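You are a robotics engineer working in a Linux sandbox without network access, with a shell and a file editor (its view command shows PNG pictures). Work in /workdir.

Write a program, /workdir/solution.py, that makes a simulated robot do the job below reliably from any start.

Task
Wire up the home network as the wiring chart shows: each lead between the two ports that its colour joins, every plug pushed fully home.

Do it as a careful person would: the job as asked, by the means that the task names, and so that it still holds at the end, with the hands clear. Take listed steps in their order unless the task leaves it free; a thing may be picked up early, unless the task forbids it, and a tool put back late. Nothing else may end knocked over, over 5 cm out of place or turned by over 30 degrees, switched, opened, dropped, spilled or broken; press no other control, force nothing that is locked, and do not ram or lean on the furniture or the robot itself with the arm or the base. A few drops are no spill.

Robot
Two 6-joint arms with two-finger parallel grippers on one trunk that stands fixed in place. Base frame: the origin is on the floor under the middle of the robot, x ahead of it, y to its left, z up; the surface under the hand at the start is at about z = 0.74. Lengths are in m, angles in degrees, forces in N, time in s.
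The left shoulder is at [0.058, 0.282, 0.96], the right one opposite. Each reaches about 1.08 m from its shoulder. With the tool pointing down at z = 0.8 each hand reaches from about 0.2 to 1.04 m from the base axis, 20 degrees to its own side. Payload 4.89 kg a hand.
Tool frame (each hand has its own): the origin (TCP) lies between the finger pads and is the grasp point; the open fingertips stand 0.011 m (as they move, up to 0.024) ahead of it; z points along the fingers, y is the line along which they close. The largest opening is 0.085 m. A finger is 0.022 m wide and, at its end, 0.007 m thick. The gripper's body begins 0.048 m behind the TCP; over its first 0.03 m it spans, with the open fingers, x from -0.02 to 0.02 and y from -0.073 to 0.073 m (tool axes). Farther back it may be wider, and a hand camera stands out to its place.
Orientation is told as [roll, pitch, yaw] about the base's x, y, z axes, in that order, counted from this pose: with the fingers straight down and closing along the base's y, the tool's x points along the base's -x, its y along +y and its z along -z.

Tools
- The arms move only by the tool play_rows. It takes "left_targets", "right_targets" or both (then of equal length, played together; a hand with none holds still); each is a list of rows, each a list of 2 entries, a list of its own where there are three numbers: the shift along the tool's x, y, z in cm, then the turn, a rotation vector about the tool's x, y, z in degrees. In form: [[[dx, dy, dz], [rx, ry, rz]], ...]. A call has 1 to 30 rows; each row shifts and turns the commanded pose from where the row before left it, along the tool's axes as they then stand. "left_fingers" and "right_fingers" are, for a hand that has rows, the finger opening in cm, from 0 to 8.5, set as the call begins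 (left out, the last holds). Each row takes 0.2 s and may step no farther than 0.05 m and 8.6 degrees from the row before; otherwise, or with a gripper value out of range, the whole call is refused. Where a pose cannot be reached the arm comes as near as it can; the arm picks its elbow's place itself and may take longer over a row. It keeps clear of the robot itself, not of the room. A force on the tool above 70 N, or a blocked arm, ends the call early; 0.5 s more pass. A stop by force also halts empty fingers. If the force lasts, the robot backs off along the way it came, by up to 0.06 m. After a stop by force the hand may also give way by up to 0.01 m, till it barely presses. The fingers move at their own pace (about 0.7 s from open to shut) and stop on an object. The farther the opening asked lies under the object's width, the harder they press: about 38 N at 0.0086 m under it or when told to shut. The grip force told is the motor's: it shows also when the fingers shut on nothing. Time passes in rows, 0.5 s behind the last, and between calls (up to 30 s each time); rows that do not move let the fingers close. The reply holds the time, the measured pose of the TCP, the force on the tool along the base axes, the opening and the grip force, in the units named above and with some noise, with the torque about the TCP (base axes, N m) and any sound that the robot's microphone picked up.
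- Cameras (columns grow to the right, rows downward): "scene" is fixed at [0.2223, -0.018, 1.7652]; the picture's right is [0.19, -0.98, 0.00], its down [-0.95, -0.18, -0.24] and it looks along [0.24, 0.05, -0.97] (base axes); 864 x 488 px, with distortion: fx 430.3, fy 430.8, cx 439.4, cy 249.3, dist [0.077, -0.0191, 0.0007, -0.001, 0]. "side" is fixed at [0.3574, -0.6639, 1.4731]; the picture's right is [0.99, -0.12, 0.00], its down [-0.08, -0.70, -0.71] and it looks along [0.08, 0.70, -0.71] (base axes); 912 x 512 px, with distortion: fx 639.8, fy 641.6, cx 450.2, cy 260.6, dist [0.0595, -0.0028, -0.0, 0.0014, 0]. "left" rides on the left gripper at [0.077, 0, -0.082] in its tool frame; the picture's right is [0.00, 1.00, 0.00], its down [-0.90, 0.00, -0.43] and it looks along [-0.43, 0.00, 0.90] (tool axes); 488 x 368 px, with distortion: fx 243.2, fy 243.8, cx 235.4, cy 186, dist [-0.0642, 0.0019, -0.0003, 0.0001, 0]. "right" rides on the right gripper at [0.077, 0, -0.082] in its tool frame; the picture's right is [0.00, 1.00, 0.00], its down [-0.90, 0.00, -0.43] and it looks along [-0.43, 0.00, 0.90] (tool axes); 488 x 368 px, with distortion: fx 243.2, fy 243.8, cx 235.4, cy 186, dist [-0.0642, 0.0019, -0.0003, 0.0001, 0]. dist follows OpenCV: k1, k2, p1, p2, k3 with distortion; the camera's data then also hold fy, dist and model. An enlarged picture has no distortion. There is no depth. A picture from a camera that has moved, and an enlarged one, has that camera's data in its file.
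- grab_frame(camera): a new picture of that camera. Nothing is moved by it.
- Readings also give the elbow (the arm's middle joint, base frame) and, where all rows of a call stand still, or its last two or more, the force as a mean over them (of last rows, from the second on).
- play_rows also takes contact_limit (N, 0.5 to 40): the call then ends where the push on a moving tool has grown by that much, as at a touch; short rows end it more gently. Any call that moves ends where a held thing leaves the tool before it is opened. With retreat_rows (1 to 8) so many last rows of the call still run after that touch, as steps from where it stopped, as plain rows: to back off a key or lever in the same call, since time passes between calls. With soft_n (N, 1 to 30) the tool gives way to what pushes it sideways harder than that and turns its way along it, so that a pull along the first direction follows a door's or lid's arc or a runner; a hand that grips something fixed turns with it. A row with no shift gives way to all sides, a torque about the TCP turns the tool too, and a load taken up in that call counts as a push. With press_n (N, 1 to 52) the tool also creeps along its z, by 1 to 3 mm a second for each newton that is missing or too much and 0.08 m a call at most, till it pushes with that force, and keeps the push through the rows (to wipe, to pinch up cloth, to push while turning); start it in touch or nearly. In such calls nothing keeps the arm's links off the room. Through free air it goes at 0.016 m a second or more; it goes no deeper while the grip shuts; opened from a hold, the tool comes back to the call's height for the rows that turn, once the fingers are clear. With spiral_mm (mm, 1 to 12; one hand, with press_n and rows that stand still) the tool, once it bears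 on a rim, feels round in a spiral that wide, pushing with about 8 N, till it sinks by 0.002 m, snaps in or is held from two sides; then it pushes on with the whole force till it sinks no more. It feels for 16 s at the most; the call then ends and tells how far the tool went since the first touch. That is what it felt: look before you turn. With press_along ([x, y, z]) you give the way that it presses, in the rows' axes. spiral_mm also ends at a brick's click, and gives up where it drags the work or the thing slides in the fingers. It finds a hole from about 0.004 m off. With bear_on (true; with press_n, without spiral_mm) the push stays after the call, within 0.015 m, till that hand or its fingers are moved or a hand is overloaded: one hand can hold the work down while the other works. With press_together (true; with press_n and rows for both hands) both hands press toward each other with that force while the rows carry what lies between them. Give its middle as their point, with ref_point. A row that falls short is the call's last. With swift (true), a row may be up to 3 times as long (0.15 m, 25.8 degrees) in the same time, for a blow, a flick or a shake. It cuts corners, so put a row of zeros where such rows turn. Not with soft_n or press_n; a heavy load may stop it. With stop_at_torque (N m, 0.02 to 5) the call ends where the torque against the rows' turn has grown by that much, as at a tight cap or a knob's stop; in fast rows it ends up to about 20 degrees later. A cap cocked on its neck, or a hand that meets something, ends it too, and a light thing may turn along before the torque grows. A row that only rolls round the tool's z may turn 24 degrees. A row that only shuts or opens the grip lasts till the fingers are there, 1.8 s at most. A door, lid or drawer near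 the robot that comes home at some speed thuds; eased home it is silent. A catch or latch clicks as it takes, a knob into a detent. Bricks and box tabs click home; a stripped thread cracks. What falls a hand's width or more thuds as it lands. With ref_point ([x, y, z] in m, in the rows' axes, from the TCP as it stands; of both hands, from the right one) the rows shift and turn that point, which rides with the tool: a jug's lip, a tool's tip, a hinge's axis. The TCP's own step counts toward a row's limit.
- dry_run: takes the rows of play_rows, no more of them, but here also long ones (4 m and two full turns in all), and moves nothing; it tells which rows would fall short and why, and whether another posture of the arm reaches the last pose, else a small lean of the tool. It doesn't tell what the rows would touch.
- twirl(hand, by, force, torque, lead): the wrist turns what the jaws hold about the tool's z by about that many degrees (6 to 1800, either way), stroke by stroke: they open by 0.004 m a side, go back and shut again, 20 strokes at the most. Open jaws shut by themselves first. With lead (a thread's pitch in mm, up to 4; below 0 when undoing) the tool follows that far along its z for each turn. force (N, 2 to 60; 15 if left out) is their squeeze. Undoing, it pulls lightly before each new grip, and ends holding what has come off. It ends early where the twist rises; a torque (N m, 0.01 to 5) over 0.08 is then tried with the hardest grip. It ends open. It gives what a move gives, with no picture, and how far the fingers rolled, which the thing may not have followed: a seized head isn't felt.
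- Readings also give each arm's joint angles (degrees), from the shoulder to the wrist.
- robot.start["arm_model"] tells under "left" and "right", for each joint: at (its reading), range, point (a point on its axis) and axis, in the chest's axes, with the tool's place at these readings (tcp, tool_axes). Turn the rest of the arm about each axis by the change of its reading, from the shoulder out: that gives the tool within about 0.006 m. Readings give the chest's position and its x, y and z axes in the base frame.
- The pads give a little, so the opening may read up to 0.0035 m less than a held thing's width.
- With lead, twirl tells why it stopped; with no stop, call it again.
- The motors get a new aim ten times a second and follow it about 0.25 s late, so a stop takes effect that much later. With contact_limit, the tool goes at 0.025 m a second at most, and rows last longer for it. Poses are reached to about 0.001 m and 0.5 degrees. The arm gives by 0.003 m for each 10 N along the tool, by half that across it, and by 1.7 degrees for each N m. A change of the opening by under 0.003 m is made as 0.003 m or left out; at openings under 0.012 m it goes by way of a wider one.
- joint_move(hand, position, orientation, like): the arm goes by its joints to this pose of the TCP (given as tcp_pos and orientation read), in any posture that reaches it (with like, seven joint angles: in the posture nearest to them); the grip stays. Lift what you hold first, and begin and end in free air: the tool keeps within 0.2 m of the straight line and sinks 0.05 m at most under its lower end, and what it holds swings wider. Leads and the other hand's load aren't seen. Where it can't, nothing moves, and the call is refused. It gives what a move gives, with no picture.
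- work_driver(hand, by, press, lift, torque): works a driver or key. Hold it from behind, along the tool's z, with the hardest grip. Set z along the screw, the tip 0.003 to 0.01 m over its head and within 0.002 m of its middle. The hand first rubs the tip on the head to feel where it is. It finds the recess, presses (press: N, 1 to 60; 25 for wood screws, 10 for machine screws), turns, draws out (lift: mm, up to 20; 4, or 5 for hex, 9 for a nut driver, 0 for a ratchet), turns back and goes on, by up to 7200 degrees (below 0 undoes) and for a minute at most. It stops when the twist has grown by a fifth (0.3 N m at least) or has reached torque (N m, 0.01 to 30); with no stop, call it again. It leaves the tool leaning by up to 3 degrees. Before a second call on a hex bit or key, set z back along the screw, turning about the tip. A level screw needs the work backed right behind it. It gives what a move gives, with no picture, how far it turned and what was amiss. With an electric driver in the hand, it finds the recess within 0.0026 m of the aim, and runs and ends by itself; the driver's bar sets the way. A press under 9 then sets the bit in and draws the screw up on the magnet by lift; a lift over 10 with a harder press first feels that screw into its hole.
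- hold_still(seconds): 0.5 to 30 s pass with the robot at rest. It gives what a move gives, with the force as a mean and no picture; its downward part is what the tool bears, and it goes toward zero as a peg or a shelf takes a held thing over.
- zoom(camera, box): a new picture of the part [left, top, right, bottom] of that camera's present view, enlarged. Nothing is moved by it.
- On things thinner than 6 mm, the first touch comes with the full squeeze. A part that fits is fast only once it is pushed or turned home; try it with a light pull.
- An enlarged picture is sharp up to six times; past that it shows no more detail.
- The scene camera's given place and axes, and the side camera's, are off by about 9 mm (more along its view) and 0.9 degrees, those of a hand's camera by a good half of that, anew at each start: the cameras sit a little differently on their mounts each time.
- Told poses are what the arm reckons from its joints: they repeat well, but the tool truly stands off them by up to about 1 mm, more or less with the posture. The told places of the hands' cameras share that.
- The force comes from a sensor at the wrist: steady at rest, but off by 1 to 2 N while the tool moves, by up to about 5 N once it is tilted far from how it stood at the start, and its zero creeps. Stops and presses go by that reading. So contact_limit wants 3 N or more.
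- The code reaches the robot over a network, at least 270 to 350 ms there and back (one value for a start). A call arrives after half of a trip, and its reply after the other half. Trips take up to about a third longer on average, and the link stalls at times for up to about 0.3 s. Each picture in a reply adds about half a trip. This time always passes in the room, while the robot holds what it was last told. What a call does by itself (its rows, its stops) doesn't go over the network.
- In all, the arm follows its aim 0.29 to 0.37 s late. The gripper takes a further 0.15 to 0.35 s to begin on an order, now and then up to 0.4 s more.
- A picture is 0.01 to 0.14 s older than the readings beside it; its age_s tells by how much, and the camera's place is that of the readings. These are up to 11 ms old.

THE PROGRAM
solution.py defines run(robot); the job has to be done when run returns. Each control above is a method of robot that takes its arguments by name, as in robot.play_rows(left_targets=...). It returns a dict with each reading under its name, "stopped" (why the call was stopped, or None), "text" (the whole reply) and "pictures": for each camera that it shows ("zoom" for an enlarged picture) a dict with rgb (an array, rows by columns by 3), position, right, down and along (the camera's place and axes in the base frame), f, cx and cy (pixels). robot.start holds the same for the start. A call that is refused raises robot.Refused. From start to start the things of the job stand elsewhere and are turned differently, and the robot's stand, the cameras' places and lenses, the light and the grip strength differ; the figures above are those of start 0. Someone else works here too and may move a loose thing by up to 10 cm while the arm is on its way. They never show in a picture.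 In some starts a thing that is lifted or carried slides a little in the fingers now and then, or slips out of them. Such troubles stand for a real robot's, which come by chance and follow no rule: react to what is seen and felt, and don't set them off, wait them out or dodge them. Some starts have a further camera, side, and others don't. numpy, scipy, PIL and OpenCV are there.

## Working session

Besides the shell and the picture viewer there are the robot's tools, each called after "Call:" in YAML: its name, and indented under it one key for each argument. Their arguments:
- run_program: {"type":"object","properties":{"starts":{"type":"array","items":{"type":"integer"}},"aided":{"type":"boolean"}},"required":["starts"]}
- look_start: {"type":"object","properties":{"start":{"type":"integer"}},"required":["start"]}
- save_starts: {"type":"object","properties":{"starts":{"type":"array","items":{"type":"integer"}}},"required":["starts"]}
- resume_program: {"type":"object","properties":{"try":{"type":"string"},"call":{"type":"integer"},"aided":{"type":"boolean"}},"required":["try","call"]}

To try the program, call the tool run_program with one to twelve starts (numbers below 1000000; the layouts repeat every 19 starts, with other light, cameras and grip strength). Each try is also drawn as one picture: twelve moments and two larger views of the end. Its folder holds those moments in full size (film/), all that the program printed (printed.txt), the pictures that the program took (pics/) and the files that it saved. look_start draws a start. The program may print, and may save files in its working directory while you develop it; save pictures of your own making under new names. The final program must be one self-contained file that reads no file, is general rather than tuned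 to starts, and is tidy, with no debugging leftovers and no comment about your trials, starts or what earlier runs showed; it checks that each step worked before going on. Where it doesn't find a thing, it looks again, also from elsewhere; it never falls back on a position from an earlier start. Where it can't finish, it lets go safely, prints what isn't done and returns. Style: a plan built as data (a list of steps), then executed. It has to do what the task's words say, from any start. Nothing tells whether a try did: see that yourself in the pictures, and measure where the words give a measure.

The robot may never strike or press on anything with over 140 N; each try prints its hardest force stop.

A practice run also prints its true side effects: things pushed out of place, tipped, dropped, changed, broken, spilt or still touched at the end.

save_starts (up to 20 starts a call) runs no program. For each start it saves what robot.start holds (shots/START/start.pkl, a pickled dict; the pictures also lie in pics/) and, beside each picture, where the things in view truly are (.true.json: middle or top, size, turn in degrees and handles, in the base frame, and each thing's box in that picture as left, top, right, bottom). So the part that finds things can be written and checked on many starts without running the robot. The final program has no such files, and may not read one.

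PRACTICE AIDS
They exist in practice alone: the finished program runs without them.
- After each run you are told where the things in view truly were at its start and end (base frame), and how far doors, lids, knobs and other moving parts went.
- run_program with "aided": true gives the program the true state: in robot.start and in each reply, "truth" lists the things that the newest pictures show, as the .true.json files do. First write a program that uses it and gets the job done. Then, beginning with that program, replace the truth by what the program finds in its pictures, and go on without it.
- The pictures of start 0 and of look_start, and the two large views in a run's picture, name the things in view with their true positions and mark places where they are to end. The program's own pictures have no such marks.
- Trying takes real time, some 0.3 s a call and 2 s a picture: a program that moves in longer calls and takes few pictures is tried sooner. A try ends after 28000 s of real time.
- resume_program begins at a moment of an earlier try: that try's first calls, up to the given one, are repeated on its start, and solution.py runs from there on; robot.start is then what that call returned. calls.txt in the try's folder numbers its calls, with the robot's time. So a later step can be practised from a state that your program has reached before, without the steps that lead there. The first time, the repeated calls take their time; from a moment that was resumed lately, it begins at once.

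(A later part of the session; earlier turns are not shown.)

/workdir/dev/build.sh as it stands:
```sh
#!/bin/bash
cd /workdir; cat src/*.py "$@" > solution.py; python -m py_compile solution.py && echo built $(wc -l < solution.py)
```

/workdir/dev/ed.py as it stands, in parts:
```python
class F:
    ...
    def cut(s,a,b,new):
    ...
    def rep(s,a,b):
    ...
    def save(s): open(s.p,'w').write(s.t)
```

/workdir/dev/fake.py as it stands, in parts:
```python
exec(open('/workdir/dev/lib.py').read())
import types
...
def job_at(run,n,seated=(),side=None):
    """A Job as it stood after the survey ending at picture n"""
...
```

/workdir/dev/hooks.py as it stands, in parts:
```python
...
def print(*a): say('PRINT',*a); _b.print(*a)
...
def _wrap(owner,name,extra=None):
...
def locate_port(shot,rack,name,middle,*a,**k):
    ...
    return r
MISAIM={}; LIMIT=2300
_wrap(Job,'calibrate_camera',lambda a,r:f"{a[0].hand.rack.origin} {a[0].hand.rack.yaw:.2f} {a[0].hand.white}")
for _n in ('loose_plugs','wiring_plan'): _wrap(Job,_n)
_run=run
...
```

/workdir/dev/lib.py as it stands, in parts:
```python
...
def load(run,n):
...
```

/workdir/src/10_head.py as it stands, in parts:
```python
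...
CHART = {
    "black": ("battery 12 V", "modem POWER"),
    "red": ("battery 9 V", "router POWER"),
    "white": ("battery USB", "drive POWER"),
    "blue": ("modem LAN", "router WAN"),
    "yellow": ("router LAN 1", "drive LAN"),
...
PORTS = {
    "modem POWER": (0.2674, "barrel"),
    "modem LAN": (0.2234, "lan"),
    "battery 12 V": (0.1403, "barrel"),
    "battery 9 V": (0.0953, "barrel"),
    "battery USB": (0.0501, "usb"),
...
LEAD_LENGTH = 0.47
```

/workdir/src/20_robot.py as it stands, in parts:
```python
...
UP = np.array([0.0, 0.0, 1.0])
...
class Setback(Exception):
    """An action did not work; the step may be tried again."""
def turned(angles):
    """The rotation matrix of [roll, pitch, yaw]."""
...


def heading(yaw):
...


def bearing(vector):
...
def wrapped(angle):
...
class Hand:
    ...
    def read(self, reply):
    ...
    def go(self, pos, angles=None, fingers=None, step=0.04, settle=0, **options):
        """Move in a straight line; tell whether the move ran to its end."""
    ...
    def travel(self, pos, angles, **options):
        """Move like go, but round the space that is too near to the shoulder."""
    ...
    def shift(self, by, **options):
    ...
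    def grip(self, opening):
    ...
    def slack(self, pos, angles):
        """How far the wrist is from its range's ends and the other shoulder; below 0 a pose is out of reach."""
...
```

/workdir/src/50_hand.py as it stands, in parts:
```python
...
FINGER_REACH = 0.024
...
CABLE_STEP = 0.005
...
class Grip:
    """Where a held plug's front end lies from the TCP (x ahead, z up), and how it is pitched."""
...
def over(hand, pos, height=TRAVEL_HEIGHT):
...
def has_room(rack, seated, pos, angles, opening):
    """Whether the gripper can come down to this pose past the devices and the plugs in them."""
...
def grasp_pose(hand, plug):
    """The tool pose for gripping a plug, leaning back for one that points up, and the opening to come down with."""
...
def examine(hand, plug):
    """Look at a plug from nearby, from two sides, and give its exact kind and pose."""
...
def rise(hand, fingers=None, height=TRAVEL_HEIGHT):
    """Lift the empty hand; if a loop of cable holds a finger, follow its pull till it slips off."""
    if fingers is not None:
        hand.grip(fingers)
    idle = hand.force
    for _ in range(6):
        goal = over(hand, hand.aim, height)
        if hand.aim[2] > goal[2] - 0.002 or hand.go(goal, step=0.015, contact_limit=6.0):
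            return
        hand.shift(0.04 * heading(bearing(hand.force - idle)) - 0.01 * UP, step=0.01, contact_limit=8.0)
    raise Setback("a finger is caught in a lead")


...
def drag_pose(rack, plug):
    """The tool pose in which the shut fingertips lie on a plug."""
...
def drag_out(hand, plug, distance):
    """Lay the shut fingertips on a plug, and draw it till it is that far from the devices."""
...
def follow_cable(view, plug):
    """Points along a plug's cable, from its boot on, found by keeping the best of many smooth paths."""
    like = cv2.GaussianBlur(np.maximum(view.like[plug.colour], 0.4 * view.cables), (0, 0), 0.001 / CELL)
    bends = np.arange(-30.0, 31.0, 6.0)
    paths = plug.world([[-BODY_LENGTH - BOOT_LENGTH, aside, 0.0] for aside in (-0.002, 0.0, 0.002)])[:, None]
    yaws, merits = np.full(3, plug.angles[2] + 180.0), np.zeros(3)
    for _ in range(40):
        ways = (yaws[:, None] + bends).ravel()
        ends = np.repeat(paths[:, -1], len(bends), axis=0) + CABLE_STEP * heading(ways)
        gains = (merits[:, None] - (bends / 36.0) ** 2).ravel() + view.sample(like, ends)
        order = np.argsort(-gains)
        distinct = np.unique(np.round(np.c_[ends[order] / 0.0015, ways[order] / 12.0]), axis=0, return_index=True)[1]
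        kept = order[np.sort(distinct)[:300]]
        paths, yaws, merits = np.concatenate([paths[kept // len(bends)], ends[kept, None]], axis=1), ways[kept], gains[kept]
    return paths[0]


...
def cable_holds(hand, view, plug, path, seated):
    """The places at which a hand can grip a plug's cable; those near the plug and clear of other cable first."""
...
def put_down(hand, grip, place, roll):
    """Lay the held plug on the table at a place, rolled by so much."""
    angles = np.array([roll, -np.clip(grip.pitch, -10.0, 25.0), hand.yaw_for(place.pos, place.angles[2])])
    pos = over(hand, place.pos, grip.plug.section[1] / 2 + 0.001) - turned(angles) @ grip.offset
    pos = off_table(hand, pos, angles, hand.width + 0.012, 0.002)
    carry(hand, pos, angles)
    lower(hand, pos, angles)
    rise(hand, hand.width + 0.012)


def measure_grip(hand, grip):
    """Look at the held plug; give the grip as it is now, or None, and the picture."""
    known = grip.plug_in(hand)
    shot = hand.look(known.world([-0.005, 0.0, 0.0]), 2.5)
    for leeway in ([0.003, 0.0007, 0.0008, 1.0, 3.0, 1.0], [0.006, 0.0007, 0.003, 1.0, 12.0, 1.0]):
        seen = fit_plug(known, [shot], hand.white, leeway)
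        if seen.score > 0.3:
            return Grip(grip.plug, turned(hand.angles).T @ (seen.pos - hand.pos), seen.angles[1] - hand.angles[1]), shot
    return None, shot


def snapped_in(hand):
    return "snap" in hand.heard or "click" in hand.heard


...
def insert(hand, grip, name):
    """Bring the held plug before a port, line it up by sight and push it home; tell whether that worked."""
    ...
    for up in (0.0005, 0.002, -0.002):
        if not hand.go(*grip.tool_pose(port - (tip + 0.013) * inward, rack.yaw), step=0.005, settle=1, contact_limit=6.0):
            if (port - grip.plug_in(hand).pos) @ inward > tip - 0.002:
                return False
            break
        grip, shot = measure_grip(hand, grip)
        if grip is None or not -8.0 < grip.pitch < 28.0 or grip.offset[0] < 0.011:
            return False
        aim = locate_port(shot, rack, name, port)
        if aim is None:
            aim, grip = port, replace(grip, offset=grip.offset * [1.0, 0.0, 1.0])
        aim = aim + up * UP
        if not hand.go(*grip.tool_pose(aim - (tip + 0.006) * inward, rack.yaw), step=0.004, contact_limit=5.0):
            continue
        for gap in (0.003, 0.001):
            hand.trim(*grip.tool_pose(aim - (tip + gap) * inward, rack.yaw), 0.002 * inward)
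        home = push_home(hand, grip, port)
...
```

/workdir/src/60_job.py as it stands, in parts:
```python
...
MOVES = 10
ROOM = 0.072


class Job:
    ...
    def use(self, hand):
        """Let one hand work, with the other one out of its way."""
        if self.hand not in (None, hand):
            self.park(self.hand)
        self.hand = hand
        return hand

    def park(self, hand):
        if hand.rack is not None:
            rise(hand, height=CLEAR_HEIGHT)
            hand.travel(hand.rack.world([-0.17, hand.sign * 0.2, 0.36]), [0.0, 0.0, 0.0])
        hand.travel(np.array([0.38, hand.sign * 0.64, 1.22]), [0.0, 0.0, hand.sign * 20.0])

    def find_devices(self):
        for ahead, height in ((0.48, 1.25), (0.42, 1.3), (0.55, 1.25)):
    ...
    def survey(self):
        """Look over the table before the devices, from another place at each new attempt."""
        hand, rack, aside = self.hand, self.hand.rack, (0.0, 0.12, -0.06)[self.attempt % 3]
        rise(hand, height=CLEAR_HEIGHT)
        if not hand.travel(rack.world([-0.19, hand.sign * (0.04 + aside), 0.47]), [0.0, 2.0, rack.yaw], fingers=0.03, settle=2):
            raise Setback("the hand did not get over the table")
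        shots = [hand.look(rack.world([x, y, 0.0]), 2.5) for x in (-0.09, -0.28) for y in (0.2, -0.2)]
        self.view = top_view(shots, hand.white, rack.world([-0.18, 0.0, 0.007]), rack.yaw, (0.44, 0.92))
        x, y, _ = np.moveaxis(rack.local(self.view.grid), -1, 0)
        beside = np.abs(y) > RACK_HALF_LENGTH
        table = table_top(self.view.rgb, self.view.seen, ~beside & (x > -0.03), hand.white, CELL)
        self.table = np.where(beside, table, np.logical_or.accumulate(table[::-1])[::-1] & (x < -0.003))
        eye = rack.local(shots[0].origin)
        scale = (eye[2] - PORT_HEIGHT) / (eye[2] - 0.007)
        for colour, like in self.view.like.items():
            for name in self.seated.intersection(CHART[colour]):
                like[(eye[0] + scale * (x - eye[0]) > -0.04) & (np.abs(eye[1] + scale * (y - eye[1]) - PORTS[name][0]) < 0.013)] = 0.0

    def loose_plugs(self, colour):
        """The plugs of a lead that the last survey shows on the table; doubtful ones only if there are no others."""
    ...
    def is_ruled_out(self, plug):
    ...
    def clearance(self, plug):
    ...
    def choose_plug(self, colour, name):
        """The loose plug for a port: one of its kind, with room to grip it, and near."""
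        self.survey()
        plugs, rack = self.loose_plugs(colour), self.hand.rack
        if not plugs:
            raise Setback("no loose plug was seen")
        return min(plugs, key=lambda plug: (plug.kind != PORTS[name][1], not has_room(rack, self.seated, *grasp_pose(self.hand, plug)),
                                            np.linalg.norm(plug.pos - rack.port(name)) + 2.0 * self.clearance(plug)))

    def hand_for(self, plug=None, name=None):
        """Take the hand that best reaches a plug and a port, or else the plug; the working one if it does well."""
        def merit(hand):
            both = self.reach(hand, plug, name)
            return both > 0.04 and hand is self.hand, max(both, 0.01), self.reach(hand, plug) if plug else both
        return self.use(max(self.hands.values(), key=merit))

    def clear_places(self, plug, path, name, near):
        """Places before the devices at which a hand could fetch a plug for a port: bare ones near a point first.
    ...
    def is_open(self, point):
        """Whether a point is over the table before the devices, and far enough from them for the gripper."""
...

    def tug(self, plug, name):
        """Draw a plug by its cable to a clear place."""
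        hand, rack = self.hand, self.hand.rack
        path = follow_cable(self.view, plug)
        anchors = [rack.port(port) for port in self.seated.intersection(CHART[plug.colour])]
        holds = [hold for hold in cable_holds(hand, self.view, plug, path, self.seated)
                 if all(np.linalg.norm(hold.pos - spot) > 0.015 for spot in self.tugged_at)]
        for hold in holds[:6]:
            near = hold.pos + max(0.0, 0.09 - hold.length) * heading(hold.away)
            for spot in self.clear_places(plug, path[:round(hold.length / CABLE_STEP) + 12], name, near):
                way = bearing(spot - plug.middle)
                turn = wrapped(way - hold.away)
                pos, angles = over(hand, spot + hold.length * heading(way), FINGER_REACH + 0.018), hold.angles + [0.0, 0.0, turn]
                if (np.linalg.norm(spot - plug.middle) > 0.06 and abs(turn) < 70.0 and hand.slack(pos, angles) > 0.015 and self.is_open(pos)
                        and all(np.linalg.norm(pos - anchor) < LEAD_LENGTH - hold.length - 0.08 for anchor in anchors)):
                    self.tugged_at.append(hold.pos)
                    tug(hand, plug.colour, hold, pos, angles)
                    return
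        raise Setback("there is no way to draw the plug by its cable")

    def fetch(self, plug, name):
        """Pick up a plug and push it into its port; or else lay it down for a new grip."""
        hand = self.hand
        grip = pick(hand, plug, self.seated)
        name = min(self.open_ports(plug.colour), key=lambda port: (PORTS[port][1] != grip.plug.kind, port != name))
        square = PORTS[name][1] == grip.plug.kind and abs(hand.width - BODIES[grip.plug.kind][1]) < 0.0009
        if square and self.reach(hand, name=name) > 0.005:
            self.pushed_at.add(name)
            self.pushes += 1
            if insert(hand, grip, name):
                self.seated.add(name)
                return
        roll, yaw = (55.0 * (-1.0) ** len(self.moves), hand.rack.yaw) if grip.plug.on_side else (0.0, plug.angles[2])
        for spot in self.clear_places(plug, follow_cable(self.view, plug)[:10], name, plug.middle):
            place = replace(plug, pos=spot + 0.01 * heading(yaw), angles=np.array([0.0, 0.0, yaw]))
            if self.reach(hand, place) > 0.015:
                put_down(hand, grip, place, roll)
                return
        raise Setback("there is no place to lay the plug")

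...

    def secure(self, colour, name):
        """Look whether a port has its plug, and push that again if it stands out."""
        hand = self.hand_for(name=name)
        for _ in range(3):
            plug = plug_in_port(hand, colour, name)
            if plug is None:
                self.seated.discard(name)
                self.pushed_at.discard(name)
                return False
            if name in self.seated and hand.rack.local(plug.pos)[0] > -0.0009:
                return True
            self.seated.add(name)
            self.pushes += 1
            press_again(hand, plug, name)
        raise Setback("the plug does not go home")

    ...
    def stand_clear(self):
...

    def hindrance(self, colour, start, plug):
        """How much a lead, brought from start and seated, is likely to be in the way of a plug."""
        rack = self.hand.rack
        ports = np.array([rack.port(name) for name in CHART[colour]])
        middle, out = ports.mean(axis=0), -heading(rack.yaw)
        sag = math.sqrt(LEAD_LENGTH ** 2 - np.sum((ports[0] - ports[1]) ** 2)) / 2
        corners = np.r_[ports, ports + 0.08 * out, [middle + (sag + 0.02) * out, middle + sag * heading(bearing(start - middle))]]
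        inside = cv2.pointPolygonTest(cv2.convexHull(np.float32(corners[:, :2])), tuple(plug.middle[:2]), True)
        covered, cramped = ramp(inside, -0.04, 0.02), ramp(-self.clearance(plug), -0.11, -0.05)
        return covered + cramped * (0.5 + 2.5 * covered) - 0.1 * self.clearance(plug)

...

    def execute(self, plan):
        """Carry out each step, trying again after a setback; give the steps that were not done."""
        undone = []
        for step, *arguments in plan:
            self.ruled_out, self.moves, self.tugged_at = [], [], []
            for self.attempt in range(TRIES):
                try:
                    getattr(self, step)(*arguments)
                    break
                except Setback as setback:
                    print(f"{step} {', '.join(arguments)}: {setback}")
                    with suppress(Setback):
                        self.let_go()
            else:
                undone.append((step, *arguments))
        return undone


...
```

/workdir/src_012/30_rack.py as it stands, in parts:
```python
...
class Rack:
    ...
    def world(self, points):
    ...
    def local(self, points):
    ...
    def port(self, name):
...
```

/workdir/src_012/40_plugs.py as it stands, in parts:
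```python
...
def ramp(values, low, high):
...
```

```bash
cd /workdir; cp -r src src_014; cat dev/ed.py; python - <<'E'
import sys; sys.path.insert(0,'/workdir')
from dev.ed import F
h=F('/workdir/src/50_hand.py')
h.rep('''        hand.shift(0.04 * heading(bearing(hand.force - idle)) - 0.01 * UP, step=0.01, contact_limit=8.0)
''','''        pull = hand.rack.origin - hand.pos if hand.stopped == "out of reach" else hand.force - idle
        hand.shift(0.04 * heading(bearing(pull)) - 0.01 * UP, step=0.01, contact_limit=8.0)
''')
h.rep("    for _ in range(40):\n        ways","    for _ in range(56):\n        ways")
h.rep("([0.003, 0.0007, 0.0008, 1.0, 3.0, 1.0], [0.006, 0.0007, 0.003, 1.0, 12.0, 1.0])","([0.003, 0.0018, 0.0008, 1.0, 3.0, 1.0], [0.006, 0.001, 0.003, 1.0, 12.0, 1.0])")
h.rep("return Grip(grip.plug, turned(hand.angles).T @ (seen.pos - hand.pos), seen.angles[1] - hand.angles[1]), shot",
      "held = replace(grip.plug, score=seen.score)\n            return Grip(held, turned(hand.angles).T @ (seen.pos - hand.pos), seen.angles[1] - hand.angles[1]), shot")
h.rep("aim = locate_port(shot, rack, name, port)","aim = locate_port(shot, rack, name, port, 0.0045)")
h.rep('''    rise(hand, hand.width + 0.012)
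    return True
''','''    rise(hand, hand.width + 0.012)
    recentre(hand, grip)
    return True
''')
h.rep('''def snapped_in(hand):''','''def recentre(hand, grip):
    """Mend the calibration by how far a held plug seemed to lie off the middle of the fingers."""
    if grip.plug.score > 0.5:
        error = 0.7 * grip.offset[1]
        hand.mount = hand.mount - error * np.eye(6)[0]
        hand.rack = replace(hand.rack, origin=hand.rack.world([0.0, -0.7 * error, 0.0]))


def snapped_in(hand):''')
h.save()

j=F('/workdir/src/60_job.py')
j.rep('''ROOM = 0.072
''','''ROOM = 0.072
SURE_SCORE = 0.62
''')
j.rep('''        if self.hand not in (None, hand):
            self.park(self.hand)
        self.hand = hand
        return hand
''','''        if self.hand is not hand:
            self.stand_clear()
            self.hand = hand
            hand.travel(*self.doorway(hand))
        return hand

    @staticmethod
    def doorway(hand):
        """The pose by which a hand comes to the table and leaves it."""
        return np.array([0.38, hand.sign * 0.64, 1.22]), [0.0, 0.0, hand.sign * 20.0]
''')
j.rep('''        hand.travel(np.array([0.38, hand.sign * 0.64, 1.22]), [0.0, 0.0, hand.sign * 20.0])

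    def find_devices''','''        hand.travel(*self.doorway(hand))
        hand.go(np.array([-0.02, hand.sign * 0.82, 1.22]), [0.0, 0.0, hand.sign * 80.0])

    def find_devices''')
j.rep("& (x < -0.003))","& (x < 0.002))")
j.cut('''        """The loose plug for a port: one of its kind''','''    def hand_for''','''        """The loose plug for a port: a sure one of its kind; a near one with room to grip it, or else the outer one."""
        self.survey()
        plugs, rack = self.loose_plugs(colour), self.hand.rack
        if not plugs:
            raise Setback("no loose plug was seen")

        def cost(plug):
            cramped = not has_room(rack, self.seated, *grasp_pose(self.hand, plug))
            way = -self.clearance(plug) if cramped else np.linalg.norm(plug.pos - rack.port(name)) + 2.0 * self.clearance(plug)
            return plug.score < SURE_SCORE, plug.kind != PORTS[name][1], cramped, way
        return min(plugs, key=cost)

''')
j.cut('''    def tug(self, plug, name):''','''    def fetch(self''','''    def pulls(self, plug, name):
        """Holds on a plug's cable and poses to draw them to: first those that bring the plug to a clear place."""
        hand, rack = self.hand, self.hand.rack
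        path = follow_cable(self.view, plug)
        anchors = [rack.port(port) for port in self.seated.intersection(CHART[plug.colour])]
        holds = [hold for hold in cable_holds(hand, self.view, plug, path, self.seated)
                 if all(np.linalg.norm(hold.pos - spot) > 0.015 for spot in self.tugged_at)]
        for hold in holds[:6]:
            near = hold.pos + max(0.0, 0.09 - hold.length) * heading(hold.away)
            for spot in self.clear_places(plug, path[:round(hold.length / CABLE_STEP) + 12], name, near):
                way = bearing(spot - plug.middle)
                pos, turn = spot + hold.length * heading(way), wrapped(way - hold.away)
                if (np.linalg.norm(spot - plug.middle) > 0.06 and abs(turn) < 70.0
                        and all(np.linalg.norm(pos - anchor) < LEAD_LENGTH - hold.length - 0.08 for anchor in anchors)):
                    yield hold, pos, hold.angles + [0.0, 0.0, turn]
        for hold in holds:
            onward = rack.local(hold.pos + 0.08 * heading(hold.away))
            yield hold, rack.world(np.clip(onward, [-0.28, -0.25, 0.0], [-0.14, 0.25, 0.0])), hold.angles

    def tug(self, plug, name):
        """Draw a plug by its cable into the open."""
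        for hold, spot, angles in self.pulls(plug, name):
            pos = over(self.hand, spot, FINGER_REACH + 0.018)
            if self.hand.slack(pos, angles) > 0.015 and self.is_open(pos):
                self.tugged_at.append(hold.pos)
                tug(self.hand, plug.colour, hold, pos, angles)
                return
        raise Setback("there is no way to draw the plug by its cable")

''')
j.rep('''    def secure(self, colour, name):''','''    def next_to_clear(self, colour):
        """A loose plug that lies under a lead's ports, or one in its way out; and the clearance that it needs."""
        rack, found, goal = self.hand.rack, None, ROOM + 0.02
        plugs = [plug for lead in CHART for plug in self.loose_plugs(lead) if plug.score > SURE_SCORE and not self.is_ruled_out(plug)]
        for plug in sorted(plugs, key=self.clearance):
            aside = rack.local(plug.middle)[1]
            if found is not None:
                if self.clearance(plug) < goal + 0.02 and abs(aside - rack.local(found.middle)[1]) < 0.035:
                    found, goal = plug, goal + 0.035
            elif self.clearance(plug) < ROOM and min(abs(aside - PORTS[name][0]) for name in CHART[colour]) < 0.13:
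                found = plug
        return found, goal

    def clear_ports(self, colour):
        """Draw loose plugs out from under a lead's ports, where they could not be gripped once those are filled."""
        while len(self.moves) < MOVES // 2:
            self.survey()
            plug, goal = self.next_to_clear(colour)
            if plug is None:
                return
            hand = self.hand_for(plug)
            self.ruled_out.append(plug.middle)
            plug = examine(hand, plug)
            self.ruled_out.pop()
            self.moves.append(self.drag)
            if has_room(hand.rack, self.seated, *drag_pose(hand.rack, plug), 0.0):
                drag_out(hand, plug, goal)
            else:
                self.tug(plug, None)

    def secure(self, colour, name):''')
j.cut('''    def hindrance(self''','''    def execute(self''','''    def hindrance(self, colour, start, points):
        """How much a lead, brought from start and seated, is likely to be in the way at these points of another."""
        rack = self.hand.rack
        ports = np.array([rack.port(name) for name in CHART[colour]])
        middle, out = ports.mean(axis=0), -heading(rack.yaw)
        sag = math.sqrt(LEAD_LENGTH ** 2 - np.sum((ports[0] - ports[1]) ** 2)) / 2
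        corners = np.r_[ports, ports + 0.08 * out, [middle + (sag + 0.02) * out, middle + sag * heading(bearing(start - middle))]]
        hull, depth = cv2.convexHull(np.float32(corners[:, :2])), rack.local(points)[:, 0]
        covered = ramp(np.array([cv2.pointPolygonTest(hull, tuple(point[:2]), True) for point in points]), -0.04, 0.02)
        return np.mean(covered + ramp(depth, -0.11, -0.05) * (0.5 + 2.5 * covered) + 0.1 * depth)

    def wiring_plan(self):
        """The steps of the wiring: the leads in the order in which they least cover each other."""
        rack = self.hand.rack
        plugs = {colour: self.loose_plugs(colour) for colour in CHART}
        starts = {colour: plugs[colour][0].pos if plugs[colour] else rack.origin for colour in CHART}
        ends = {colour: [np.r_[[plug.middle] * 4, follow_cable(self.view, plug)[:40:5]] for plug in plugs[colour]] for colour in CHART}
        costs = {(first, later): sum(self.hindrance(first, starts[first], end) for end in ends[later]) for first, later in permutations(CHART, 2)}
        plan = []
        for colour in min(permutations(CHART), key=lambda order: sum(costs[pair] for pair in combinations(order, 2))):
            names = sorted(CHART[colour], key=lambda name: (PORTS[name][1] == "barrel", np.linalg.norm(rack.port(name) - starts[colour])))
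            plan += [("clear_ports", colour)] + [("connect", colour, name) for name in names]
        return plan

''')
j.save()
E
cat > dev/t_order.py <<'E'
exec(open('/workdir/dev/fake.py').read())
for run in sys.argv[1:]:
    j=job_at(run,24); pl=j.wiring_plan(); o=[s[1] for s in pl[::3]]
    out=[]
    for i,c in enumerate(o[:2]):
        p,g=j.next_to_clear(c)
        if p is not None: out.append((c,p.colour,(j.hand.rack.local(p.middle)[:2]*1000).round(),round(g,3)))
        j.seated|=set(CHART[c])
    print(run,o,out)
E
python dev/t_order.py 011/0 012/1 009/2 014/3 012/4 014/5 014/6 012/7 014/8 010/9 014/10 014/11 014/12 014/13 014/14 014/15 014/16 014/17
```

```text
class F:
    def __init__(s,p): s.p='/workdir/'+p; s.t=open(s.p).read()
    def cut(s,a,b,new):
        i=s.t.index(a); j=s.t.index(b,i) if b else len(s.t); s.t=s.t[:i]+new+s.t[j:]; return s
    def rep(s,a,b):
        assert a in s.t, a
        s.t=s.t.replace(a,b); return s
    def save(s): open(s.p,'w').write(s.t)Traceback (most recent call last):
  File "<stdin>", line 3, in <module>
  File "/workdir/dev/ed.py", line 2, in __init__
    def __init__(s,p): s.p='/workdir/'+p; s.t=open(s.p).read()
                                              ~~~~^^^^^
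FileNotFoundError: [Errno 2] No such file or directory: '/workdir//workdir/src/50_hand.py'
Traceback (most recent call last):
  File "/workdir/dev/t_order.py", line 6, in <module>
    p,g=j.next_to_clear(c)
        ^^^^^^^^^^^^^^^
AttributeError: 'Job' object has no attribute 'next_to_clear'
```

```bash
cd /workdir; python - <<'E'
import sys; sys.path.insert(0,'/workdir')
from dev.ed import F
h=F('src/50_hand.py')
h.rep('''        hand.shift(0.04 * heading(bearing(hand.force - idle)) - 0.01 * UP, step=0.01, contact_limit=8.0)
''','''        pull = hand.rack.origin - hand.pos if hand.stopped == "out of reach" else hand.force - idle
        hand.shift(0.04 * heading(bearing(pull)) - 0.01 * UP, step=0.01, contact_limit=8.0)
''')
h.rep("    for _ in range(40):\n        ways","    for _ in range(56):\n        ways")
h.rep("([0.003, 0.0007, 0.0008, 1.0, 3.0, 1.0], [0.006, 0.0007, 0.003, 1.0, 12.0, 1.0])","([0.003, 0.0018, 0.0008, 1.0, 3.0, 1.0], [0.006, 0.001, 0.003, 1.0, 12.0, 1.0])")
h.rep("return Grip(grip.plug, turned(hand.angles).T @ (seen.pos - hand.pos), seen.angles[1] - hand.angles[1]), shot",
      "held = replace(grip.plug, score=seen.score)\n            return Grip(held, turned(hand.angles).T @ (seen.pos - hand.pos), seen.angles[1] - hand.angles[1]), shot")
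h.rep("aim = locate_port(shot, rack, name, port)","aim = locate_port(shot, rack, name, port, 0.0045)")
h.rep('''    rise(hand, hand.width + 0.012)
    return True
''','''    rise(hand, hand.width + 0.012)
    recentre(hand, grip)
    return True
''')
h.rep('''def snapped_in(hand):''','''def recentre(hand, grip):
    """Mend the calibration by how far a held plug seemed to lie off the middle of the fingers."""
    if grip.plug.score > 0.5:
        error = 0.7 * grip.offset[1]
        hand.mount = hand.mount - error * np.eye(6)[0]
        hand.rack = replace(hand.rack, origin=hand.rack.world([0.0, -0.7 * error, 0.0]))


def snapped_in(hand):''')
h.save()

j=F('src/60_job.py')
j.rep('''ROOM = 0.072
''','''ROOM = 0.072
SURE_SCORE = 0.62
''')
j.rep('''        if self.hand not in (None, hand):
            self.park(self.hand)
        self.hand = hand
        return hand
''','''        if self.hand is not hand:
            self.stand_clear()
            self.hand = hand
            hand.travel(*self.doorway(hand))
        return hand

    @staticmethod
    def doorway(hand):
        """The pose by which a hand comes to the table and leaves it."""
        return np.array([0.38, hand.sign * 0.64, 1.22]), [0.0, 0.0, hand.sign * 20.0]
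''')
j.rep('''        hand.travel(np.array([0.38, hand.sign * 0.64, 1.22]), [0.0, 0.0, hand.sign * 20.0])

    def find_devices''','''        hand.travel(*self.doorway(hand))
        hand.go(np.array([-0.02, hand.sign * 0.82, 1.22]), [0.0, 0.0, hand.sign * 80.0])

    def find_devices''')
j.rep("& (x < -0.003))","& (x < 0.002))")
j.cut('''        """The loose plug for a port: one of its kind''','''    def hand_for''','''        """The loose plug for a port: a sure one of its kind; a near one with room to grip it, or else the outer one."""
        self.survey()
        plugs, rack = self.loose_plugs(colour), self.hand.rack
        if not plugs:
            raise Setback("no loose plug was seen")

        def cost(plug):
            cramped = not has_room(rack, self.seated, *grasp_pose(self.hand, plug))
            way = -self.clearance(plug) if cramped else np.linalg.norm(plug.pos - rack.port(name)) + 2.0 * self.clearance(plug)
            return plug.score < SURE_SCORE, plug.kind != PORTS[name][1], cramped, way
        return min(plugs, key=cost)

''')
j.cut('''    def tug(self, plug, name):''','''    def fetch(self''','''    def pulls(self, plug, name):
        """Holds on a plug's cable and poses to draw them to: first those that bring the plug to a clear place."""
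        hand, rack = self.hand, self.hand.rack
        path = follow_cable(self.view, plug)
        anchors = [rack.port(port) for port in self.seated.intersection(CHART[plug.colour])]
        holds = [hold for hold in cable_holds(hand, self.view, plug, path, self.seated)
                 if all(np.linalg.norm(hold.pos - spot) > 0.015 for spot in self.tugged_at)]
        for hold in holds[:6]:
            near = hold.pos + max(0.0, 0.09 - hold.length) * heading(hold.away)
            for spot in self.clear_places(plug, path[:round(hold.length / CABLE_STEP) + 12], name, near):
                way = bearing(spot - plug.middle)
                pos, turn = spot + hold.length * heading(way), wrapped(way - hold.away)
                if (np.linalg.norm(spot - plug.middle) > 0.06 and abs(turn) < 70.0
                        and all(np.linalg.norm(pos - anchor) < LEAD_LENGTH - hold.length - 0.08 for anchor in anchors)):
                    yield hold, pos, hold.angles + [0.0, 0.0, turn]
        for hold in holds:
            onward = rack.local(hold.pos + 0.08 * heading(hold.away))
            yield hold, rack.world(np.clip(onward, [-0.28, -0.25, 0.0], [-0.14, 0.25, 0.0])), hold.angles

    def tug(self, plug, name):
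        """Draw a plug by its cable into the open."""
        for hold, spot, angles in self.pulls(plug, name):
            pos = over(self.hand, spot, FINGER_REACH + 0.018)
            if self.hand.slack(pos, angles) > 0.015 and self.is_open(pos):
                self.tugged_at.append(hold.pos)
                tug(self.hand, plug.colour, hold, pos, angles)
                return
        raise Setback("there is no way to draw the plug by its cable")

''')
j.rep('''    def secure(self, colour, name):''','''    def next_to_clear(self, colour):
        """A loose plug that lies under a lead's ports, or one in its way out; and the clearance that it needs."""
        rack, found, goal = self.hand.rack, None, ROOM + 0.02
        plugs = [plug for lead in CHART for plug in self.loose_plugs(lead) if plug.score > SURE_SCORE and not self.is_ruled_out(plug)]
        for plug in sorted(plugs, key=self.clearance):
            aside = rack.local(plug.middle)[1]
            if found is not None:
                if self.clearance(plug) < goal + 0.02 and abs(aside - rack.local(found.middle)[1]) < 0.035:
                    found, goal = plug, goal + 0.035
            elif self.clearance(plug) < ROOM and min(abs(aside - PORTS[name][0]) for name in CHART[colour]) < 0.13:
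                found = plug
        return found, goal

    def clear_ports(self, colour):
        """Draw loose plugs out from under a lead's ports, where they could not be gripped once those are filled."""
        while len(self.moves) < MOVES // 2:
            self.survey()
            plug, goal = self.next_to_clear(colour)
            if plug is None:
                return
            hand = self.hand_for(plug)
            self.ruled_out.append(plug.middle)
            plug = examine(hand, plug)
            self.ruled_out.pop()
            self.moves.append(self.drag)
            if has_room(hand.rack, self.seated, *drag_pose(hand.rack, plug), 0.0):
                drag_out(hand, plug, goal)
            else:
                self.tug(plug, None)

    def secure(self, colour, name):''')
j.cut('''    def hindrance(self''','''    def execute(self''','''    def hindrance(self, colour, start, points):
        """How much a lead, brought from start and seated, is likely to be in the way at these points of another."""
        rack = self.hand.rack
        ports = np.array([rack.port(name) for name in CHART[colour]])
        middle, out = ports.mean(axis=0), -heading(rack.yaw)
        sag = math.sqrt(LEAD_LENGTH ** 2 - np.sum((ports[0] - ports[1]) ** 2)) / 2
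        corners = np.r_[ports, ports + 0.08 * out, [middle + (sag + 0.02) * out, middle + sag * heading(bearing(start - middle))]]
        hull, depth = cv2.convexHull(np.float32(corners[:, :2])), rack.local(points)[:, 0]
        covered = ramp(np.array([cv2.pointPolygonTest(hull, tuple(point[:2]), True) for point in points]), -0.04, 0.02)
        return np.mean(covered + ramp(depth, -0.11, -0.05) * (0.5 + 2.5 * covered) + 0.1 * depth)

    def wiring_plan(self):
        """The steps of the wiring: the leads in the order in which they least cover each other."""
        rack = self.hand.rack
        plugs = {colour: self.loose_plugs(colour) for colour in CHART}
        starts = {colour: plugs[colour][0].pos if plugs[colour] else rack.origin for colour in CHART}
        ends = {colour: [np.r_[[plug.middle] * 4, follow_cable(self.view, plug)[:40:5]] for plug in plugs[colour]] for colour in CHART}
        costs = {(first, later): sum(self.hindrance(first, starts[first], end) for end in ends[later]) for first, later in permutations(CHART, 2)}
        plan = []
        for colour in min(permutations(CHART), key=lambda order: sum(costs[pair] for pair in combinations(order, 2))):
            names = sorted(CHART[colour], key=lambda name: (PORTS[name][1] == "barrel", np.linalg.norm(rack.port(name) - starts[colour])))
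            plan += [("clear_ports", colour)] + [("connect", colour, name) for name in names]
        return plan

''')
j.save()
E
python dev/t_order.py 011/0 012/1 009/2 014/3 012/4 014/5 014/6 012/7 014/8 010/9 014/10 014/11 014/12 014/13 014/14 014/15 014/16 014/17
```

```text
011/0 ['yellow', 'blue', 'black', 'red', 'white'] [('yellow', 'blue', array([ -90., -290.]), 0.127)]
012/1 ['yellow', 'black', 'blue', 'white', 'red'] []
009/2 ['yellow', 'blue', 'white', 'black', 'red'] []
014/3 ['yellow', 'black', 'blue', 'red', 'white'] []
012/4 ['yellow', 'blue', 'red', 'white', 'black'] []
014/5 ['yellow', 'black', 'blue', 'white', 'red'] []
014/6 ['yellow', 'black', 'blue', 'white', 'red'] []
012/7 ['yellow', 'blue', 'white', 'black', 'red'] []
014/8 ['yellow', 'black', 'blue', 'red', 'white'] []
010/9 ['yellow', 'black', 'blue', 'red', 'white'] []
014/10 ['yellow', 'blue', 'white', 'black', 'red'] [('yellow', 'blue', array([ -81., -218.]), 0.127)]
014/11 ['black', 'blue', 'red', 'yellow', 'white'] [('black', 'black', array([-84., 214.]), 0.127)]
014/12 ['blue', 'yellow', 'black', 'white', 'red'] [('blue', 'blue', array([ -69., -217.]), 0.127)]
014/13 ['blue', 'yellow', 'white', 'black', 'red'] [('blue', 'yellow', array([-52., 266.]), 0.127)]
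014/14 ['yellow', 'blue', 'red', 'white', 'black'] []
014/15 ['blue', 'yellow', 'black', 'white', 'red'] [('blue', 'blue', array([ -90., -176.]), 0.127)]
014/16 ['yellow', 'black', 'blue', 'white', 'red'] [('yellow', 'blue', array([ -74., -166.]), 0.127)]
014/17 ['blue', 'yellow', 'black', 'red', 'white'] [('blue', 'yellow', array([-52., 299.]), 0.127)]
```

```bash
cd /workdir; cat > dev/t_order2.py <<'E'
exec(open('/workdir/dev/fake.py').read())
runs='011/0 012/1 009/2 014/3 012/4 014/5 014/6 012/7 014/8 010/9 014/10 014/11 014/12 014/13 014/14 014/15 014/16 014/17'.split()
if not os.path.exists('/workdir/dev/ends.pkl'):
    D={}
    for run in runs:
        j=job_at(run,24); r=j.hand.rack
        D[run]={c:[r.local(np.r_[[p.middle],follow_cable(j.view,p)[:40:5]]) for p in j.loose_plugs(c)] for c in CHART}
    pickle.dump(D,open('/workdir/dev/ends.pkl','wb'))
D=pickle.load(open('/workdir/dev/ends.pkl','rb'))
def hind(colour,start,pts,swing,soft):
    ports=np.array([[0,PORTS[n][0],0] for n in CHART[colour]]); middle=ports.mean(0); out=np.array([-1.,0,0])
    sag=math.sqrt(LEAD_LENGTH**2-np.sum((ports[0]-ports[1])**2))/2
    corners=np.r_[ports,ports+0.08*out,[middle+(sag+0.02)*out,middle+swing*sag*heading(bearing(start-middle))]]
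    pts=np.r_[[pts[0]]*3,pts]
    hull=cv2.convexHull(np.float32(corners[:,:2])); ins=np.array([cv2.pointPolygonTest(hull,tuple(p[:2]),True) for p in pts]); d=pts[:,0]
    cov=ramp(ins,-0.04,0.02)
    return np.mean(cov+ramp(d,-0.12,-0.03)*(0.5+2.5*ramp(ins,-soft,0.0))+0.1*d)
for run in runs:
    line=run
    for swing,soft in ((1,0.04),(0,0.04),(0,0.1),(0.5,0.1)):
        E=D[run]; costs={(a,b):sum(hind(a,E[a][0][0],e,swing,soft) for e in E[b]) for a,b in permutations(CHART,2)}
        o=min(permutations(CHART),key=lambda o:sum(costs[p] for p in combinations(o,2)))
        line+=' | '+''.join({'black':'K'}.get(c,c[0].upper()) for c in o)+f" {costs['yellow','blue']:.1f}/{costs['blue','yellow']:.1f}"
    print(line,[(c[:3],[(int(-e[0][0]*1000),int(e[0][1]*1000)) for e in E[c]]) for c in ('yellow','blue','black')])
E
python dev/t_order2.py
```

```text
011/0 | YBKRW 2.7/6.9 | YBKRW 2.5/6.9 | YBKRW 2.6/6.9 | YBKRW 2.6/6.9 [('yel', [(46, 221), (8, 222)]), ('blu', [(90, -290), (58, -266)]), ('bla', [(152, 212), (189, 227)])]
012/1 | YKBWR 1.3/2.8 | YKBWR 1.0/2.8 | YKBWR 1.0/3.4 | YKBWR 1.0/3.4 [('yel', [(50, 271), (18, 240)]), ('blu', [(126, -238), (166, -243)]), ('bla', [(153, 286), (194, 289)])]
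009/2 | YBWKR 0.7/5.6 | YBWKR 0.3/5.6 | YBWKR 0.3/5.6 | YBWKR 0.3/5.6 [('yel', [(84, 216), (44, 217)]), ('blu', [(199, -149), (159, -143)]), ('bla', [(205, 176), (244, 188)])]
014/3 | YKBRW 1.3/5.7 | YKBRW 1.0/5.7 | YKBRW 1.0/6.0 | YKBRW 1.0/6.0 [('yel', [(78, 231), (40, 244)]), ('blu', [(109, -161), (148, -181)]), ('bla', [(139, 188), (179, 200)])]
012/4 | YBRWK 2.4/5.0 | YBRWK 2.2/5.0 | YBRWK 2.3/5.0 | YBRWK 2.3/5.0 [('yel', [(66, 183), (102, 166)]), ('blu', [(173, -259), (141, -281)]), ('bla', [(180, 279), (143, 265)])]
014/5 | YKBWR 1.3/5.6 | YKBWR 0.8/5.6 | YKBWR 0.8/5.6 | YKBWR 0.8/5.6 [('yel', [(98, 165), (60, 177)]), ('blu', [(161, -192), (199, -184)]), ('bla', [(161, 209), (194, 187)])]
014/6 | YKBWR 2.4/2.4 | YKBWR 1.5/2.4 | YKBWR 1.6/2.8 | YKBWR 1.6/2.8 [('yel', [(100, 300), (59, 305)]), ('blu', [(122, -154), (82, -151)]), ('bla', [(168, 262), (208, 264)])]
012/7 | YBWKR 2.0/7.0 | YBWKR 1.9/7.0 | YBWKR 1.9/7.0 | YBWKR 1.9/7.0 [('yel', [(63, 178), (23, 186)]), ('blu', [(194, -262), (160, -285)]), ('bla', [(134, 227), (173, 235)])]
014/8 | YKBRW 4.4/4.3 | YKBRW 2.7/4.3 | YKBRW 3.1/5.0 | YKBRW 3.4/5.0 [('yel', [(75, 262), (37, 274)]), ('blu', [(112, -162), (77, -181)]), ('bla', [(140, 257), (179, 248)])]
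010/9 | YKBRW 1.6/4.8 | YKRBW 1.3/4.8 | YKRBW 1.3/5.6 | YKRBW 1.3/5.6 [('yel', [(74, 230), (37, 246)]), ('blu', [(106, -241), (146, -252)]), ('bla', [(187, 232), (153, 251)])]
014/10 | YBWKR 6.1/6.4 | YBWKR 4.5/6.4 | YBWKR 4.8/6.4 | YBWKR 5.2/6.4 [('yel', [(68, 198), (30, 201)]), ('blu', [(80, -217), (41, -210)]), ('bla', [(172, 268), (210, 260)])]
014/11 | KBRYW 6.5/0.1 | KBRYW 6.1/0.1 | KBRYW 6.4/0.1 | KBRYW 6.5/0.1 [('yel', [(117, 281), (152, 300)]), ('blu', [(55, -268), (18, -282)]), ('bla', [(44, 206), (84, 214)])]
014/12 | BYKWR 4.0/3.7 | YKBWR 3.6/3.7 | YKBWR 3.6/4.2 | YKBWR 3.6/4.2 [('yel', [(77, 294), (40, 305)]), ('blu', [(68, -216), (34, -195)]), ('bla', [(140, 239), (180, 243)])]
014/13 | BYWKR 5.7/4.7 | YKBWR 4.8/4.7 | YKBWR 5.1/5.7 | YKBWR 5.2/5.7 [('yel', [(51, 266), (11, 267)]), ('blu', [(92, -239), (55, -254)]), ('bla', [(195, 241), (157, 253)])]
014/14 | YBRWK 3.9/7.1 | YBRWK 3.7/7.1 | YBRWK 3.8/7.1 | YBRWK 3.9/7.1 [('yel', [(52, 183), (14, 196)]), ('blu', [(123, -274), (91, -296)]), ('bla', [(142, 271), (184, 271)])]
014/15 | KBYWR 5.0/1.7 | YKBWR 3.2/1.7 | YKBWR 3.5/1.8 | BYKWR 3.7/1.8 [('yel', [(132, 301), (92, 302)]), ('blu', [(90, -175), (49, -176)]), ('bla', [(124, 217), (85, 210)])]
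014/16 | YKBWR 3.3/5.0 | YKBWR 2.8/5.0 | YKBWR 2.8/5.0 | YKBWR 2.9/5.0 [('yel', [(75, 181), (36, 172)]), ('blu', [(43, -144), (73, -165)]), ('bla', [(130, 196), (166, 216)])]
014/17 | BYKRW 5.5/2.0 | BYKRW 3.2/2.0 | BYKRW 3.6/2.9 | BYKRW 3.9/2.9 [('yel', [(51, 299), (18, 277)]), ('blu', [(92, -163), (54, -172)]), ('bla', [(205, 252), (167, 267)])]
```

```bash
cd /workdir; python - <<'E'
import sys; sys.path.insert(0,'/workdir')
from dev.ed import F
j=F('src/60_job.py')
j.cut('''    def hindrance(self''','''    def execute(self''','''    def hindrance(self, colour, points):
        """How much a seated lead is likely to be in the way at these points of another, most of all near the devices."""
        rack = self.hand.rack
        ports, out = np.array([rack.port(name) for name in CHART[colour]]), -heading(rack.yaw)
        sag = math.sqrt(LEAD_LENGTH ** 2 - np.sum((ports[0] - ports[1]) ** 2)) / 2
        hull = cv2.convexHull(np.float32([*ports, *(ports + 0.08 * out), ports.mean(axis=0) + (sag + 0.02) * out])[:, :2].copy())
        inside = np.array([cv2.pointPolygonTest(hull, tuple(point[:2]), True) for point in points])
        depth = rack.local(points)[:, 0]
        return np.mean(ramp(inside, -0.04, 0.02) + ramp(depth, -0.12, -0.02) * (0.5 + 3.5 * ramp(inside, -0.13, -0.02)) + 0.1 * depth)

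    def wiring_plan(self):
        """The steps of the wiring: the leads in the order in which they least cover each other."""
        rack = self.hand.rack
        plugs = {colour: self.loose_plugs(colour) for colour in CHART}
        ends = {colour: [np.r_[[plug.middle] * 4, follow_cable(self.view, plug)[:40:5]] for plug in plugs[colour]] for colour in CHART}
        costs = {(first, later): sum(self.hindrance(first, end) for end in ends[later]) for first, later in permutations(CHART, 2)}
        plan = []
        for colour in min(permutations(CHART), key=lambda order: sum(costs[pair] for pair in combinations(order, 2))):
            start = plugs[colour][0].pos if plugs[colour] else rack.origin
            names = sorted(CHART[colour], key=lambda name: (PORTS[name][1] == "barrel", np.linalg.norm(rack.port(name) - start)))
            plan += [("clear_ports", colour)] + [("connect", colour, name) for name in names]
        return plan

''')
j.save()
F('dev/hooks.py').rep('LIMIT=2300','LIMIT=2600').rep("for _n in ('loose_plugs','wiring_plan'): _wrap(Job,_n)","for _n in ('loose_plugs','wiring_plan','next_to_clear'): _wrap(Job,_n)").save()
F('dev/brief.py').rep("re.findall(r'connect (\\w+)',l)[::2]","re.findall(r'clear_ports (\\w+)',l)").save()
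E
python dev/t_order.py 011/0 012/1 009/2 014/3 012/4 014/5 014/6 012/7 014/8 010/9 014/10 014/11 014/12 014/13 014/14 014/15 014/16 014/17; cat dev/t_tug.py
```

```text
011/0 ['yellow', 'blue', 'black', 'red', 'white'] [('yellow', 'blue', array([ -90., -290.]), 0.127)]
012/1 ['yellow', 'black', 'blue', 'white', 'red'] []
009/2 ['yellow', 'blue', 'white', 'black', 'red'] []
014/3 ['yellow', 'black', 'blue', 'red', 'white'] []
012/4 ['yellow', 'blue', 'red', 'white', 'black'] []
014/5 ['yellow', 'black', 'blue', 'white', 'red'] []
014/6 ['yellow', 'blue', 'black', 'white', 'red'] []
012/7 ['yellow', 'blue', 'white', 'black', 'red'] []
014/8 ['yellow', 'black', 'blue', 'red', 'white'] []
010/9 ['yellow', 'black', 'red', 'blue', 'white'] []
014/10 ['yellow', 'blue', 'white', 'black', 'red'] [('yellow', 'blue', array([ -81., -218.]), 0.127)]
014/11 ['black', 'blue', 'red', 'yellow', 'white'] [('black', 'black', array([-84., 214.]), 0.127)]
014/12 ['yellow', 'black', 'blue', 'white', 'red'] [('yellow', 'blue', array([ -69., -217.]), 0.127)]
014/13 ['yellow', 'black', 'blue', 'white', 'red'] [('yellow', 'blue', array([ -93., -240.]), 0.127)]
014/14 ['yellow', 'blue', 'red', 'white', 'black'] []
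014/15 ['blue', 'yellow', 'black', 'white', 'red'] [('blue', 'blue', array([ -90., -176.]), 0.127)]
014/16 ['yellow', 'black', 'blue', 'white', 'red'] [('yellow', 'blue', array([ -74., -166.]), 0.127)]
014/17 ['blue', 'yellow', 'black', 'red', 'white'] [('blue', 'yellow', array([-52., 299.]), 0.127)]
# usage: t_tug.py run:n:colour[,colour] ...
exec(open('/workdir/dev/fake.py').read())
ims=[]; got=[]
def tug(hand,colour,hold,pos,angles): got.append((hold,pos,angles))
for a in sys.argv[1:]:
    run,n,cs=a.split(':'); n=int(n)
    seated=set()
    for l in open(rundir(run)+'/out.txt'):
        import re
        m=re.search(r' p(\d+)\] +insert \w+ (.*) -> True',l)
        if m and int(m[1])<n: seated.add(m[2])
    j=job_at(run,n,seated); im=np.clip(j.view.rgb*1.3,0,255).astype('u1'); im[~j.table]//=2
    for c in cs.split(','):
        for p in j.loose_plugs(c):
            name=j.open_ports(c)[0]; t=time.time(); j.hand_for(p,name); got.clear(); j.tugged_at=[]
            for q in follow_cable(j.view,p): cv2.circle(im,px(j,q),1,(255,0,255),-1)
            cv2.circle(im,px(j,p.middle),3,(0,255,0),-1)
            try: j.tug(p,name)
            except Setback as e: print(a,c,e); continue
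            h,pos,ang=got[0]; way=bearing(pos-p.middle)
            for s in(-1,1): cv2.line(im,px(j,h.pos+s*0.01*heading(h.angles[2]+90)+0.011*heading(h.angles[2])),px(j,h.pos+s*0.01*heading(h.angles[2]+90)-0.011*heading(h.angles[2])),(0,255,255),5)
            cv2.arrowedLine(im,px(j,h.pos),px(j,pos),(0,255,0),2,tipLength=0.1); cv2.circle(im,px(j,pos-h.length*heading(way)),14,(0,255,0),2)
            print(a,c,j.hand.side,round(h.length,3),round(time.time()-t,2))
    ims.append(label(im[:,60:-60],a,False))
mont(ims,3,'/workdir/view/show.png',False,0.78)
```

```bash
cd /workdir; python dev/t_tug.py 014/8:79:yellow 014/12:67:yellow 014/13:64:yellow 014/11:64:blue 014/15:48:black 014/17:139:white; dev/build.sh dev/hooks.py
```

```text
014/8:79:yellow yellow left 0.283 9.16
014/12:67:yellow yellow left 0.283 9.04
014/13:64:yellow yellow left 0.263 1.77
014/13:64:yellow yellow left 0.253 0.34
014/11:64:blue blue left 0.158 0.34
014/11:64:blue blue left 0.273 0.34
014/15:48:black black left 0.048 0.34
014/15:48:black black left 0.048 0.34
014/17:139:white white right 0.198 0.39
014/17:139:white white right 0.048 0.37
built 1566
```

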